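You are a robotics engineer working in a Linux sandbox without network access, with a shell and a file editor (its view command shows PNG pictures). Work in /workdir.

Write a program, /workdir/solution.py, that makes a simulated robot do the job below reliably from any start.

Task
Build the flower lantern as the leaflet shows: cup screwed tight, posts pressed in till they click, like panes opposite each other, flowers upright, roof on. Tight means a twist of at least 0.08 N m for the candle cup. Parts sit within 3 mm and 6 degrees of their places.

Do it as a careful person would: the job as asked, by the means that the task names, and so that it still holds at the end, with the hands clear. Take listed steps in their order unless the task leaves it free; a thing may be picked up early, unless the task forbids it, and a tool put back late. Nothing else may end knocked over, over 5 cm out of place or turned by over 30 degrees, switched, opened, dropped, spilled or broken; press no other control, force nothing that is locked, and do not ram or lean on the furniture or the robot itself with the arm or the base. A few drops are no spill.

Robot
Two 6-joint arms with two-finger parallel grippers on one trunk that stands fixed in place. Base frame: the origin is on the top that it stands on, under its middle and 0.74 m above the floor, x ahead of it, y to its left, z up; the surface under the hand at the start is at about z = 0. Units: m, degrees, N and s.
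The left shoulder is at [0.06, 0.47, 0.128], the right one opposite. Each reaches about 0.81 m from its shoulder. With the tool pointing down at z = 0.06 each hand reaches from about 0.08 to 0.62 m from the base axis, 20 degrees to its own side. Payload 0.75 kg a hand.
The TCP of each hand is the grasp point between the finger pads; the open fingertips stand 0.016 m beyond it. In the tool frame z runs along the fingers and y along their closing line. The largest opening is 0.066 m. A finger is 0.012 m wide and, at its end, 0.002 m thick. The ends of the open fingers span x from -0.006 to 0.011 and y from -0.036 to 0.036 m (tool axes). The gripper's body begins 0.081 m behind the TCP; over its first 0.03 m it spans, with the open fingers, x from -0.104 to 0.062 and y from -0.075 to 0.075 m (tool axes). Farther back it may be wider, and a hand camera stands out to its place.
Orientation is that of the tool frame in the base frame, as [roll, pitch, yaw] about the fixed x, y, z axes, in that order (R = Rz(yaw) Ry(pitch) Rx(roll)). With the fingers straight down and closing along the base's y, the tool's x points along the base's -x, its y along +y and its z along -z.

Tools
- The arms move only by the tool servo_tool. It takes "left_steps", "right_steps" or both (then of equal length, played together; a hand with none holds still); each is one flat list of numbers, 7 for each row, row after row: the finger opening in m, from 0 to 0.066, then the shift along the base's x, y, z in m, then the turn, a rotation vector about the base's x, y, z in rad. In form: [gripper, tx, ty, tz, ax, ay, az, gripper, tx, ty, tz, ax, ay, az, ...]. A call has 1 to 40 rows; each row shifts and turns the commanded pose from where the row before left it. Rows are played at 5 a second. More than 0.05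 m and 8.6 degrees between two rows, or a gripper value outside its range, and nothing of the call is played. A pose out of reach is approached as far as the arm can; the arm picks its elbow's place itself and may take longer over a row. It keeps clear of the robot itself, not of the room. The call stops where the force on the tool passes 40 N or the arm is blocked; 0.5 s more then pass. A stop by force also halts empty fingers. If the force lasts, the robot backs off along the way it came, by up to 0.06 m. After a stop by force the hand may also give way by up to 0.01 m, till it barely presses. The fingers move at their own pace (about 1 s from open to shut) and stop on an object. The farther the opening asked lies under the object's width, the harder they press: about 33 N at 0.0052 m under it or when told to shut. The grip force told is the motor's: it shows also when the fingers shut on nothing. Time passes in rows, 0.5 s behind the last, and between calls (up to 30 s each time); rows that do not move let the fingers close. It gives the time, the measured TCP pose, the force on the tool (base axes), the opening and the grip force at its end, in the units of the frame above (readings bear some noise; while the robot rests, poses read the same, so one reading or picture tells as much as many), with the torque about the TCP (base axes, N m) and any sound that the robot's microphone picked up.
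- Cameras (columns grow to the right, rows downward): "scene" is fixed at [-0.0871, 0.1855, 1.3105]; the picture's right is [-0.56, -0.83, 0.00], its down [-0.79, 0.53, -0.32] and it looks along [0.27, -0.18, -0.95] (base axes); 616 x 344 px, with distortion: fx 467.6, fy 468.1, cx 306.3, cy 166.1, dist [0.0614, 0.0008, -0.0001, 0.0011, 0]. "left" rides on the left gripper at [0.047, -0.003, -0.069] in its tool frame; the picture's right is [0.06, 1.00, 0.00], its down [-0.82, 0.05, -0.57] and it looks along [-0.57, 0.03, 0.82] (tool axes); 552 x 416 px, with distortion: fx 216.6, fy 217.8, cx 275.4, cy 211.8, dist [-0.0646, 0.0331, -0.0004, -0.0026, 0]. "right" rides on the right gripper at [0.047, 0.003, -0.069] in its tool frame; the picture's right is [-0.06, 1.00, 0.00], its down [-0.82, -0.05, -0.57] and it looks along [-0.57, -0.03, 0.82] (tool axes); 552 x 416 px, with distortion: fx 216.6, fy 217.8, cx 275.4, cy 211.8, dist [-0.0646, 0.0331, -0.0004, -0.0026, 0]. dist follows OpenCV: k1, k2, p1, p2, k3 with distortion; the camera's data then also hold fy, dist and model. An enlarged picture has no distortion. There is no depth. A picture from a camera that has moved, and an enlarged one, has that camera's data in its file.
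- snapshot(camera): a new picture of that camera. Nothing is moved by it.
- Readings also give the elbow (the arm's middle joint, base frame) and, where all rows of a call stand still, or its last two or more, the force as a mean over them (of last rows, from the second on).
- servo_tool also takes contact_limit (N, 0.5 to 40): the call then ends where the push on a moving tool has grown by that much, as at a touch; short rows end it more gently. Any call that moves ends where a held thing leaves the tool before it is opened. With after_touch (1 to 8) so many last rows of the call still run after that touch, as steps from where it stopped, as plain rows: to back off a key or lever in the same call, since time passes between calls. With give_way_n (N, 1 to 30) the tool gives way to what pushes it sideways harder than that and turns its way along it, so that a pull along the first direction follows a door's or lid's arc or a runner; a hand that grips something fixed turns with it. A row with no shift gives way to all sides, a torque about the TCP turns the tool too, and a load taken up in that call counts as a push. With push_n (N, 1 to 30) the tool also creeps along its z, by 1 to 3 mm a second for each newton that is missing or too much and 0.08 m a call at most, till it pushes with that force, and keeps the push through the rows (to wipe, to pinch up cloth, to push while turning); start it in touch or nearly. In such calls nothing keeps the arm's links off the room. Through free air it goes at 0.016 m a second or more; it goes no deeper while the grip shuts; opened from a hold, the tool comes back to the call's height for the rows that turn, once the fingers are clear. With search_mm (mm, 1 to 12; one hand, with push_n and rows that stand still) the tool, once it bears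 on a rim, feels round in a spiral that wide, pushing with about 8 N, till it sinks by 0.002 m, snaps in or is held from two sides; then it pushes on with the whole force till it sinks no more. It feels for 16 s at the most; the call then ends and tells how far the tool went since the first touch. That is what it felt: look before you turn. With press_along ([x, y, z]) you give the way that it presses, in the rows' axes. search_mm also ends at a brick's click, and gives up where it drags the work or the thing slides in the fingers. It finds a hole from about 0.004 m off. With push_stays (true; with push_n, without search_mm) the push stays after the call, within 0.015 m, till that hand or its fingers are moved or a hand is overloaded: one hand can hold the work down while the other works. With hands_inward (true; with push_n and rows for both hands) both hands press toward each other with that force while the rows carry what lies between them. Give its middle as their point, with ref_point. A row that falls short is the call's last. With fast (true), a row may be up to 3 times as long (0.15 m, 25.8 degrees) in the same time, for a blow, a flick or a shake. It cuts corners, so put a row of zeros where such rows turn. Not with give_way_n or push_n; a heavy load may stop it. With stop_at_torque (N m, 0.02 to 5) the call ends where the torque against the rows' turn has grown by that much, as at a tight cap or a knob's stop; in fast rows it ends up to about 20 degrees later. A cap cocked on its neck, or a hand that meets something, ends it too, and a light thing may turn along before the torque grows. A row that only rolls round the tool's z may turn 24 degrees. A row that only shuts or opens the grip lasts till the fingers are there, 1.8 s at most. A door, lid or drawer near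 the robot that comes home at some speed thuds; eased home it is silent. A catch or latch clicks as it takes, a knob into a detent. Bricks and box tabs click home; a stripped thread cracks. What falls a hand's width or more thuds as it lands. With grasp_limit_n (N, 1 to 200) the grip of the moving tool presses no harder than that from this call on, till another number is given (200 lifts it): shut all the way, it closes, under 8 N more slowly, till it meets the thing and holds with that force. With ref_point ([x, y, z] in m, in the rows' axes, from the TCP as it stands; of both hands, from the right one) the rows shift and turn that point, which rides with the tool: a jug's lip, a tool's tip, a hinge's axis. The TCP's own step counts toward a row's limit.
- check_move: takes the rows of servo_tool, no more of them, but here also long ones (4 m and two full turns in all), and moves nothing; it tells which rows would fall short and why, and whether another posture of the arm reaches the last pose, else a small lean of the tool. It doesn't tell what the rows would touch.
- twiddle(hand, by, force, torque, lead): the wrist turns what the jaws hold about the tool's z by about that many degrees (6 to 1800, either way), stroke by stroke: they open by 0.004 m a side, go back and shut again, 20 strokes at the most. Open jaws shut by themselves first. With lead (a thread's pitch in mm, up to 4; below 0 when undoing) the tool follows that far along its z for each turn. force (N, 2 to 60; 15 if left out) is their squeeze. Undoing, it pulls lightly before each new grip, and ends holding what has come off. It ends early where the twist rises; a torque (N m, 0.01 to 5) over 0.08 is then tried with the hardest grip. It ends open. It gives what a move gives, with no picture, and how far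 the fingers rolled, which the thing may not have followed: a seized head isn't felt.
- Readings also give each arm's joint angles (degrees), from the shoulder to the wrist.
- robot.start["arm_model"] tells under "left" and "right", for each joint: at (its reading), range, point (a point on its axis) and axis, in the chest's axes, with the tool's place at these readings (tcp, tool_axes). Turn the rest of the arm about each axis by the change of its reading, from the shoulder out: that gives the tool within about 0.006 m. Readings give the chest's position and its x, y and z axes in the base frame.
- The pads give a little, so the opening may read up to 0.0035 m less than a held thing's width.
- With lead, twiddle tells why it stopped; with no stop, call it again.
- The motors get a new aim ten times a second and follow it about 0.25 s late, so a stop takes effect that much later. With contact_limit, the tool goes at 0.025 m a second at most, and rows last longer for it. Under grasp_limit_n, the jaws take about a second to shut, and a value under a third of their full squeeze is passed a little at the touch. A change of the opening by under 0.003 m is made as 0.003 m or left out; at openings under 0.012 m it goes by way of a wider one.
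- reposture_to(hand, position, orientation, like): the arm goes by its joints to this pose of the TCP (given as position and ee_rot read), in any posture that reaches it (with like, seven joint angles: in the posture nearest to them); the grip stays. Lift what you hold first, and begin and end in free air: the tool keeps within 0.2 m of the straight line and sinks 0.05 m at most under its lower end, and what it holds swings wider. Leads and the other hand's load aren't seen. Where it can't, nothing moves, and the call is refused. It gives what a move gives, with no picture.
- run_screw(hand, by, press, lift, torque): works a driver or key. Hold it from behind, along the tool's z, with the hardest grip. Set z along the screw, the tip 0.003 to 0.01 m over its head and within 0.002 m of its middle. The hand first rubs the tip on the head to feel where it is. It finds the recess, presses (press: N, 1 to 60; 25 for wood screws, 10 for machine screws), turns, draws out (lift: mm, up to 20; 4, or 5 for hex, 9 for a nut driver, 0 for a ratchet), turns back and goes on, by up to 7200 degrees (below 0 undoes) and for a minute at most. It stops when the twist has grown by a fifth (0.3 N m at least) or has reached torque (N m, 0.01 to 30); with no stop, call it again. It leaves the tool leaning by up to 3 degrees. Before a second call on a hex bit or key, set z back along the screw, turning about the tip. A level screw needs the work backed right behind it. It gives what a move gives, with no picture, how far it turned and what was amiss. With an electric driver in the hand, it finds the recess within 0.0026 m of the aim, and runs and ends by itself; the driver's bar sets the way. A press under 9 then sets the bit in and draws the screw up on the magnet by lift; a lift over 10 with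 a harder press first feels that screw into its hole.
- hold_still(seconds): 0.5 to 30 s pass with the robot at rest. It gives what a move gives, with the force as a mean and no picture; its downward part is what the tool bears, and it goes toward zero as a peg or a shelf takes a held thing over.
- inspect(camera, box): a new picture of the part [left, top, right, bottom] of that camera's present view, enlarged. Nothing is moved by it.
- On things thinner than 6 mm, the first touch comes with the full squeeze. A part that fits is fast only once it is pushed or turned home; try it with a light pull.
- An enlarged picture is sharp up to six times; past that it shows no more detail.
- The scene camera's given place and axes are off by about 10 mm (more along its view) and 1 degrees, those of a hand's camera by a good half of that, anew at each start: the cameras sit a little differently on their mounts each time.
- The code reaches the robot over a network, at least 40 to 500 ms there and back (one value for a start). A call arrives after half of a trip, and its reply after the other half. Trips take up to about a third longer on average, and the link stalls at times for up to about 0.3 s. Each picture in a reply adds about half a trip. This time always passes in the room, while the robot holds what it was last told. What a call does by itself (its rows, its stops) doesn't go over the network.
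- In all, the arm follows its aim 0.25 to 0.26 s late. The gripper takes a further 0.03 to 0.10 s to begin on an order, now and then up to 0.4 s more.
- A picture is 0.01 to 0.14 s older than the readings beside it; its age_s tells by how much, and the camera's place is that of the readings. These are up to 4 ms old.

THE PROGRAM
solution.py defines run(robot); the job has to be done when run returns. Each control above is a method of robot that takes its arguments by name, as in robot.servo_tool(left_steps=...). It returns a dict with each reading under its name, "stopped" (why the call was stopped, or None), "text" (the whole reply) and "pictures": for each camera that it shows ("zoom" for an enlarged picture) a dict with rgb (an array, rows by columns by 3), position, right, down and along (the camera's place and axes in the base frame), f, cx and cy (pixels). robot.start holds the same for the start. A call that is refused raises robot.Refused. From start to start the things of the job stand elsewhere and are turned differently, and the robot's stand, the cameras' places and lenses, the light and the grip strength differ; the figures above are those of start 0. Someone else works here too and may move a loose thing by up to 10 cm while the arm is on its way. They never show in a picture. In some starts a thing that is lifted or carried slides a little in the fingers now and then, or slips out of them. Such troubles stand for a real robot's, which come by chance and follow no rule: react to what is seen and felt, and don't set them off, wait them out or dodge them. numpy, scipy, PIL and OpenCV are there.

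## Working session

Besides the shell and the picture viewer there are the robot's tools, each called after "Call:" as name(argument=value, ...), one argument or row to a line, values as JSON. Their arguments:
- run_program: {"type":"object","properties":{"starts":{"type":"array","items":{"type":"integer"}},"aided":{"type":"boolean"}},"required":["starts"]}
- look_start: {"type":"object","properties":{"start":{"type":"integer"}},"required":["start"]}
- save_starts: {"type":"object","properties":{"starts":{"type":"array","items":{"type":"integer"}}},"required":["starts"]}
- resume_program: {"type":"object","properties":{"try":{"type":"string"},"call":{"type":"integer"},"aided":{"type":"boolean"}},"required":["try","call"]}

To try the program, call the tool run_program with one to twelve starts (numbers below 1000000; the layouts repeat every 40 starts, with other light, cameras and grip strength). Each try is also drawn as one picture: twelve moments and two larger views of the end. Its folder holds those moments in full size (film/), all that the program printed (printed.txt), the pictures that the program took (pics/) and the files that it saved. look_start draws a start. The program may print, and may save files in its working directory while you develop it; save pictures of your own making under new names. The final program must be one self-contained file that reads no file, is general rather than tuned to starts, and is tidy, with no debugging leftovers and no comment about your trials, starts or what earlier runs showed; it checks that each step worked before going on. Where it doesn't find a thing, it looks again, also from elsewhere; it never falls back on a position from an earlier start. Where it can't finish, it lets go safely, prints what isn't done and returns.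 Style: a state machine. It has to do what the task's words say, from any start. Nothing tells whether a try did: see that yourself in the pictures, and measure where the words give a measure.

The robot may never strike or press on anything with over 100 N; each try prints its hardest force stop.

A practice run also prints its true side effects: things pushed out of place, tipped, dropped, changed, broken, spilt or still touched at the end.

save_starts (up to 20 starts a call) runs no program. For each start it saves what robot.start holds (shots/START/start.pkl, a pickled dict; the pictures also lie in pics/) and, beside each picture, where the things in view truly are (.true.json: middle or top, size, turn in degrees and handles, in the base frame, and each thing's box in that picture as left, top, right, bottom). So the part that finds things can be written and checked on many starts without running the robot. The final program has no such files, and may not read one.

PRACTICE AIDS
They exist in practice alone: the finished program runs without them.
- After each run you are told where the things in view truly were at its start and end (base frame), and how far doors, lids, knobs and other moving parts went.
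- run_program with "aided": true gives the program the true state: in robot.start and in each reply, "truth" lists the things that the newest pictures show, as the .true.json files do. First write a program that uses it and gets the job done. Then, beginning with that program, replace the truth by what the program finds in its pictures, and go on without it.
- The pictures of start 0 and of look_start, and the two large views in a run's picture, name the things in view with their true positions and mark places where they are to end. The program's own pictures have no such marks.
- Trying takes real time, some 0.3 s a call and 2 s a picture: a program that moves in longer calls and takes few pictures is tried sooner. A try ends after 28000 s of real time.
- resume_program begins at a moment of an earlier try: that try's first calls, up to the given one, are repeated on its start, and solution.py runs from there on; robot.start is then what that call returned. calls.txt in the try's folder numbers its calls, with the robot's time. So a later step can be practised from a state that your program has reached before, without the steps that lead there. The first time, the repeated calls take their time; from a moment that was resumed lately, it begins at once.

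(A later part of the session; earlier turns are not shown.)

```bash
cd /workdir && for s in 114 115 116 119 129 139 141 143 153; do echo "=== $s"; cat runs/031_start$s/printed.txt | head -30; done; grep -n "not where it was\|is not seen" solution.py
```

```text
=== 114
The cup is in place.
The candle is in place.
The post is in place.
The post is in place.
The post is in place.
The post is in place.
The lavender pane is in place.
The lavender pane is in place.
The heather pane is in place.
The heather pane is in place.
The roof is in place.
The lantern is built.
=== 115
The cup is in place.
The candle is in place.
The post is in place.
The post is in place.
The post is in place.
The post is in place.
The lavender pane is in place.
The lavender pane is in place.
The heather pane is in place.
The heather pane is in place.
The roof is in place.
The lantern is built.
=== 116
The cup is in place.
The candle is in place.
The post is in place.
The post is in place.
The post is in place.
The post is in place.
The lavender pane is in place.
The lavender pane is in place.
The heather pane is in place.
The heather pane is in place.
The roof is in place.
The lantern is built.
=== 119
The cup is in place.
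The candle is in place.
The post is in place.
The post is in place.
The post is in place.
The post is in place.
The lavender pane is in place.
The lavender pane is in place.
The heather pane is in place.
The heather pane is in place.
The roof is in place.
The lantern is built.
=== 129
The cup is in place.
The candle is in place.
The post is in place.
The post is in place.
The post is in place.
The post is in place.
The lavender pane is in place.
The lavender pane is in place.
The heather pane is in place.
The heather pane is in place.
The roof is in place.
The lantern is built.
=== 139
The cup is in place.
The candle is in place.
The post is in place.
The post is in place.
The post is in place.
The post is in place.
The lavender pane is in place.
The lavender pane is in place.
The heather pane is in place.
The heather pane is in place.
The roof is in place.
The lantern is built.
=== 141
The cup is in place.
The candle is in place.
The post is in place.
The post is in place.
The post is in place.
The post is in place.
The lavender pane is in place.
The lavender pane is in place.
The heather pane is in place.
The heather pane is in place.
The roof is in place.
The lantern is built.
=== 143
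The cup is in place.
The candle is in place.
The post is in place.
The post is in place.
The post is in place.
The post is in place.
The lavender pane is in place.
The lavender pane is in place.
The heather pane is in place.
The heather pane is in place.
The roof is in place.
The lantern is built.
=== 153
The cup is in place.
The candle is in place.
The post is in place.
The post is in place.
The post is in place.
The post is in place.
The lavender pane is in place.
The lavender pane is in place.
The heather pane is in place.
The heather pane is in place.
The roof is in place.
The lantern is built.
1245:            raise Trouble(f'the {body.name} is not where it was')
1595:            raise Trouble('the plinth is not seen')
1629:            raise Trouble('the board is not seen well enough')
1642:                raise Trouble('a pane is not seen')
1655:            raise Trouble('the leaflet is not seen')
1798:                raise Trouble('the wick is not seen')
1848:            raise Trouble(f'the {part.name} is not where it was')
1902:            raise Trouble(f'the {part.name} is not seen in the hand')
```

```bash
cd /workdir && md5sum solution.py && sed -n 1215,1255p solution.py && echo ... && sed -n 1775,1860p solution.py
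```

```text
32bae68d45a0d3db92223aa7683a7f97  solution.py
                eye.cov = fit.covariance(eye) + spread(0.4 * MM, 0.05)
            else:
                eye.T = prior
        return fit

    def look(self, arms, focus=None, doubted=None):
        """New calibrated views.  What they should show plainly but do not is marked as lost.

        A thing that has twice been missed so, and was in its place after all, is merely hard to see.
        """
        views = self.shoot(arms, focus)
        if not self.board.lost:
            fit = self.calibrate(views)
            found, count = np.sum([fit.seen_by(eye) for eye in {view.eye for view in views}], axis=0)
            self.board.lost = count > 200 and found < 0.4 * count
        if self.board.lost:
            return views
        exempt = [self.board, doubted, *(arm.held for arm in self.arms)]
        for body in self.bodies():
            if body not in exempt and body.alarms < 2 and self.is_missing(body, views):
                body.lost = True
                body.alarms += 1
        return views

    def missing(self):
        return [body for body in (self.board, self.lantern, *self.parts) if body.lost]

    def insist(self):
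        """Nothing goes on while something may be anywhere."""
        for body in self.missing():
            raise Trouble(f'the {body.name} is not where it was')

    def is_missing(self, body, views):
        wide = list({view.eye: view for view in reversed(views)}.values())
        if sum(len(Match(view, body, self.bodies()).at) for view in wide) < 60:
            return False
        return self.measure(body, wide, body.cov + spread(1 * MM, 1), tries=400).support < 0.35

    def measure(self, part, views, cov, T=None, tries=1500, lenient=False):
        """Fits a part to calibrated views, from where it is thought to be.  Gives the fitted body.

...
            scene.jolt()

    def find_lantern(self, views):
        lantern = self.scene.lantern
        spots = [lantern.T[:2, 3], *self.spots(self.colour_map(views, GREY, PLINTH_TOP), PLINTH_HALF)]
        doubt = spread(mm(10, 10, 0.02), np.array([0.01, 0.01, 7]))
        fits = [self.scene.measure(lantern, views, doubt, pose(lantern.T[:3, :3], (*spot, 0)) @ turn(EZ, about))
                for spot in spots for about in range(-45, 45, 15)]
        best = max(fits, key=lambda seen: seen.support * (seen.count > 100))
        if best.support > 0.6 and best.count > 100:
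            lantern.alarms *= apart(lantern.T, best.T)[0] < 5 * MM
            lantern.T, lantern.lost = best.T, False
            self.scene.jolt()

    def examine(self, part, views):
        """Settles how a part lies, from close views."""
        part.lost = True
        self.find(part, views)
        self.scene.insist()
        if part.kind is CANDLE:
            flipped = part.T @ shift(z=55 * MM) @ turn(EX, 180)
            evidence = self.wick_evidence(part.T, views) - self.wick_evidence(flipped, views)
            if abs(evidence) < 0.05:
                raise Trouble('the wick is not seen')
            part.T = part.T if evidence > 0 else flipped
        if part.kind in (CUP, CANDLE) and part.T[2, 2] < 0.98:
            part.T = pose(frame(part.T[:3, 2], np.cross(EZ, part.T[:3, 2])), part.T[:3, 3])
        part.examined = True


# ---------------------------------------------------------------- handling

FIRM_TWIST = 0.2    # N m as the wrist reads it: the twist asked for, the joint's friction and a margin


class Handler:
    """Picks parts up, carries them and sets them down, watched by both cameras."""

    def __init__(self, scene, planner):
        self.scene, self.planner = scene, planner

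    def travel(self, arm, q, near=()):
        if q is None:
            raise Trouble(f'the {arm.hand} arm does not reach there')
        route = self.planner.route(arm, q, near)
        other = self.scene.other(arm)
        if route is None and not other.held:
            aside = self.planner.route(other, self.planner.home(other))
            if aside:
                other.follow(aside)
                route = self.planner.route(arm, q, near)
        if route is None:
            raise Trouble(f'the {arm.hand} arm finds no free way')
        arm.follow(route)

    def park(self, arm):
        home = self.planner.home(arm)
        if np.abs(home - arm.q).max() > 3 * DEG:
            self.travel(arm, home)
        if arm.astray:
            arm.take_command()

    def watch(self, arm, points, busy=None, across=None):
        """Brings an empty hand to where it sees some points, or out of the way if there is no such place."""
        q = self.planner.lookout(arm, points, busy, across)
        arm.opening = OPEN
        self.travel(arm, self.planner.home(arm) if q is None else q)

    def locate(self, part, views):
        """Corrects the pose of a part that is not in a hand."""
        seen = self.scene.measure(part, views, part.cov)
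        if seen.support < 0.5:
            part.lost = True
            raise Trouble(f'the {part.name} is not where it was')
        part.T = seen.T

    def locate_released(self, way, views):
        """Finds a part that has been let go at its goal, or above it to slide the rest."""
        part, goal = way.part, self.goal(way)
        above = part.T[2, 3] - goal[2, 3]
        fits = [self.scene.measure(part, views, part.cov, T) for T in (part.T, raised(part.T, -above), goal)]
        seen = max(fits, key=lambda fit: fit.support)
        part.T = seen.T
        if part.kind is PANE and (above < way.short + 4 * MM or abs(seen.T[2, 3] - goal[2, 3]) < 2 * MM):
            # The grooves hide a pane's sides, so only its face and its top can be held against the goal.
            grooved = self.scene.measure(part, views, spread(0.3 * MM, 0.2), goal, lenient=True)
```

```bash
cd /workdir && ls runs/031_start148/pics | grep png | tail -40; tail -90 runs/031_start148/calls.txt | cut -c1-170
```

```text
851_left.png
852_zoom.png
856_right.png
857_zoom.png
868_right.png
869_zoom.png
871_left.png
872_zoom.png
876_right.png
877_zoom.png
879_left.png
880_zoom.png
916_right.png
917_zoom.png
919_left.png
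920_zoom.png
924_left.png
925_zoom.png
928_left.png
929_zoom.png
936_left.png
939_left.png
944_right.png
948_left.png
949_zoom.png
953_left.png
954_zoom.png
961_left.png
964_left.png
968_right.png
973_left.png
974_zoom.png
978_left.png
979_zoom.png
986_left.png
989_left.png
992_left.png
995_left.png
996_zoom.png
999_left.png
909 1811.5 s hold_still
910 1812.0 s snapshot
911 1821.4 s servo_tool
912 1829.4 s servo_tool
913 1830.8 s hold_still
914 1831.2 s snapshot
915 1831.8 s inspect
916 1841.3 s servo_tool
917 1843.4 s servo_tool
918 1844.8 s hold_still
919 1845.2 s snapshot
920 1845.9 s inspect
921 1849.4 s servo_tool
922 1850.7 s servo_tool
923 1851.8 s servo_tool
924 1853.1 s servo_tool
925 1857.7 s servo_tool
926 1859.1 s hold_still
927 1859.5 s snapshot
928 1866.3 s servo_tool
929 1867.7 s hold_still
930 1868.2 s snapshot
931 1872.2 s servo_tool
932 1873.6 s hold_still
933 1874.0 s snapshot
934 1882.4 s servo_tool
935 1883.8 s hold_still
936 1884.3 s snapshot
937 1884.9 s inspect
938 1894.0 s servo_tool
939 1895.4 s hold_still
940 1895.9 s snapshot
941 1906.2 s servo_tool
942 1917.0 s servo_tool
943 1918.4 s servo_tool
944 1919.8 s hold_still
945 1920.2 s snapshot
946 1920.8 s inspect
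947 1922.4 s servo_tool
948 1923.5 s servo_tool
949 1924.7 s servo_tool
950 1926.0 s servo_tool
951 1927.2 s servo_tool
952 1928.9 s servo_tool
953 1931.0 s servo_tool
954 1932.3 s servo_tool
955 1933.4 s servo_tool
956 1934.5 s servo_tool
957 1943.6 s servo_tool
958 1952.0 s servo_tool
959 1953.4 s hold_still
960 1953.9 s snapshot
961 1954.5 s inspect
962 1956.1 s hold_still
963 1956.5 s snapshot
964 1957.1 s inspect
965 1958.8 s servo_tool
966 1960.2 s hold_still
967 1960.6 s snapshot
968 1961.2 s inspect
969 1962.8 s hold_still
970 1963.3 s snapshot
971 1963.9 s inspect
972 1965.6 s servo_tool
973 1966.7 s servo_tool
974 1967.8 s servo_tool
975 1969.1 s servo_tool
976 1970.2 s servo_tool
977 1971.3 s servo_tool
978 1972.4 s servo_tool
979 1973.5 s servo_tool
980 1974.7 s servo_tool
981 1975.8 s servo_tool
982 1977.0 s servo_tool
983 1978.1 s servo_tool
984 1979.2 s servo_tool
985 1980.3 s servo_tool
986 1981.5 s servo_tool
987 1982.8 s servo_tool
988 1983.9 s servo_tool
989 1985.7 s servo_tool
990 1988.0 s servo_tool
991 1989.5 s hold_still
992 1989.9 s snapshot
993 1990.5 s inspect
994 1992.1 s hold_still
995 1992.5 s snapshot
996 1993.1 s inspect
997 2003.0 s servo_tool
998 2008.3 s servo_tool
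```

```bash
cd /workdir && python - <<'E'
import glob,cv2,numpy as np
d='runs/031_start148/pics'
fs=sorted(glob.glob(d+'/*.png'),key=lambda f:int(f.split('/')[-1].split('_')[0]))
fs=[f for f in fs if 'zoom' not in f][-24:]
ims=[]
for f in fs:
    im=cv2.resize(cv2.imread(f),(300,226),interpolation=cv2.INTER_AREA)
    cv2.putText(im,f.split('/')[-1][:-4],(4,216),0,0.5,(0,255,255),2); ims.append(im)
cv2.imwrite('tmp/m148.png',np.vstack([np.hstack(ims[i:i+6]) for i in range(0,24,6)]))
E
wc -l runs/031_start148/calls.txt; ls runs/031_start148/pics/*.png | wc -l
```

```text
998 runs/031_start148/calls.txt
251
```

View /workdir/runs/031_start148/film.png

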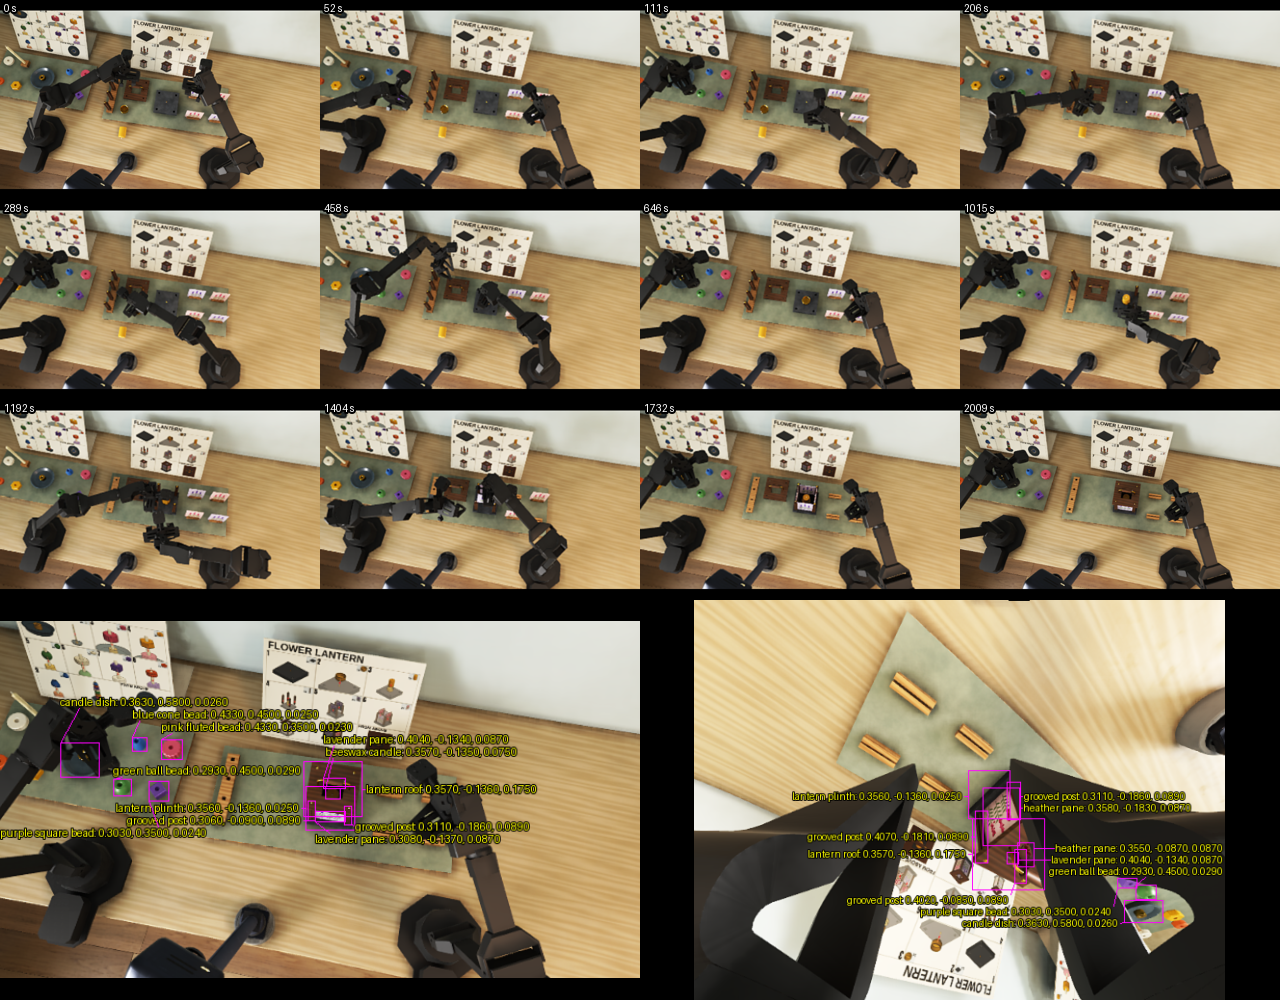

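View /workdir/tmp/m148.png

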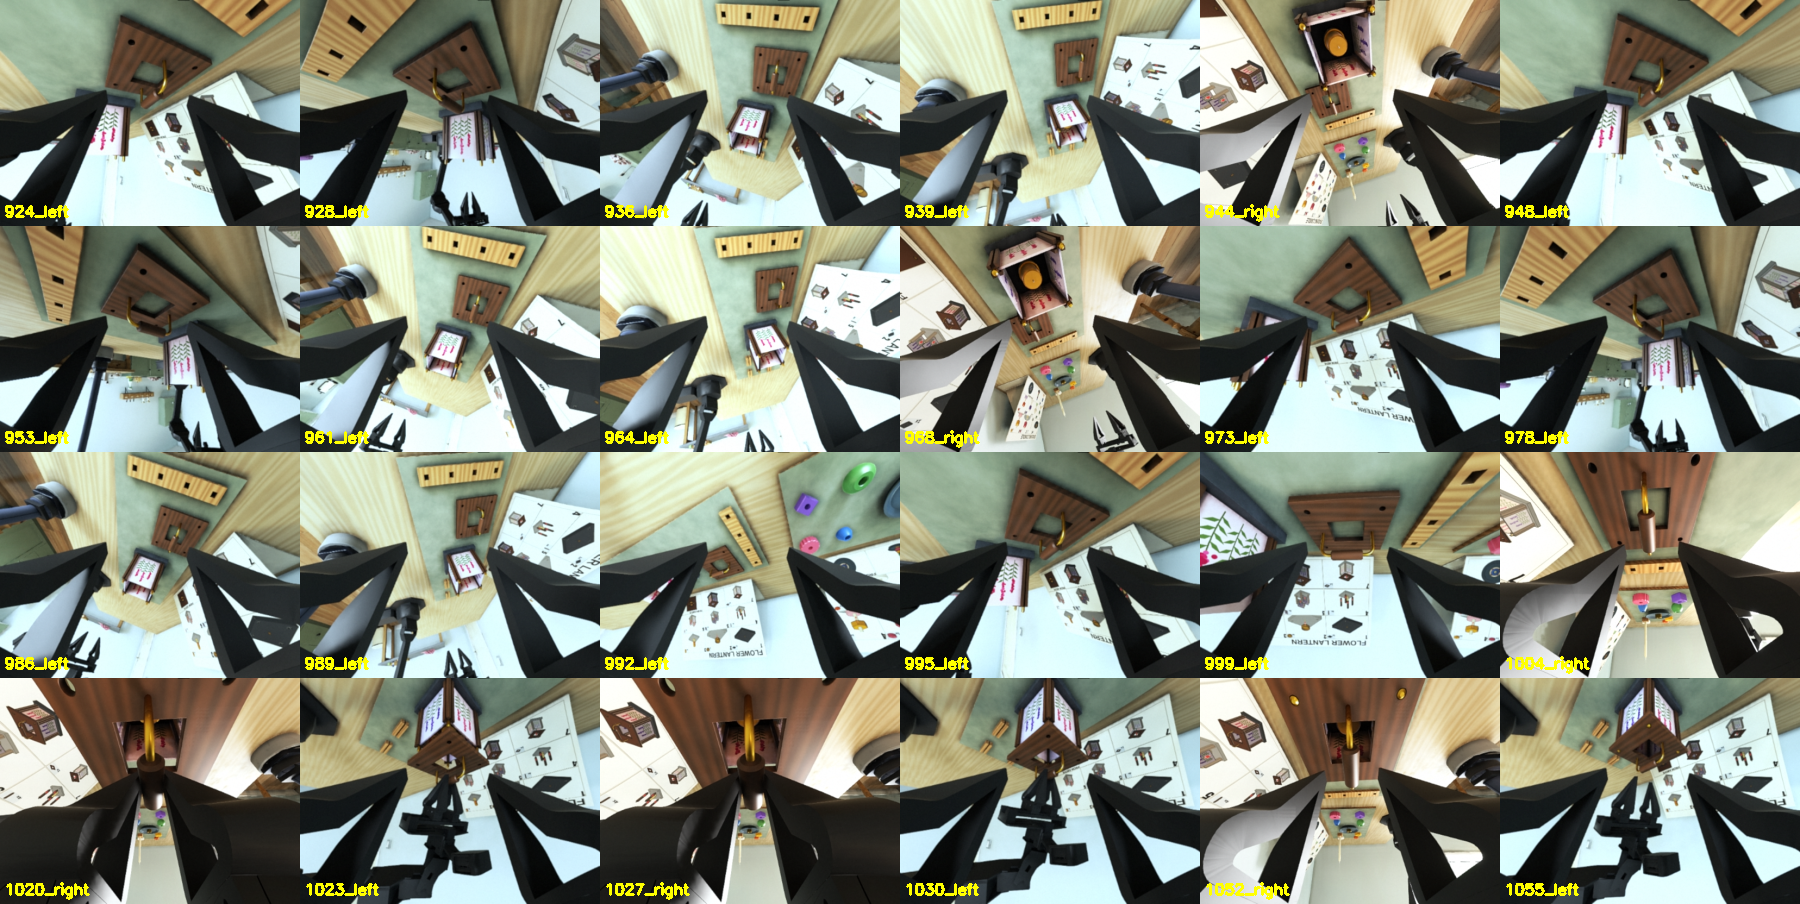

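```bash
cd /workdir && md5sum solution.py runs/031_start*/solution.py | awk '{print $1}' | sort | uniq -c && python -m py_compile solution.py && grep -n -i "open(\|truth\|pickle\|imwrite\|np.save\|np.load" solution.py | head
```

```text
     13 32bae68d45a0d3db92223aa7683a7f97
```

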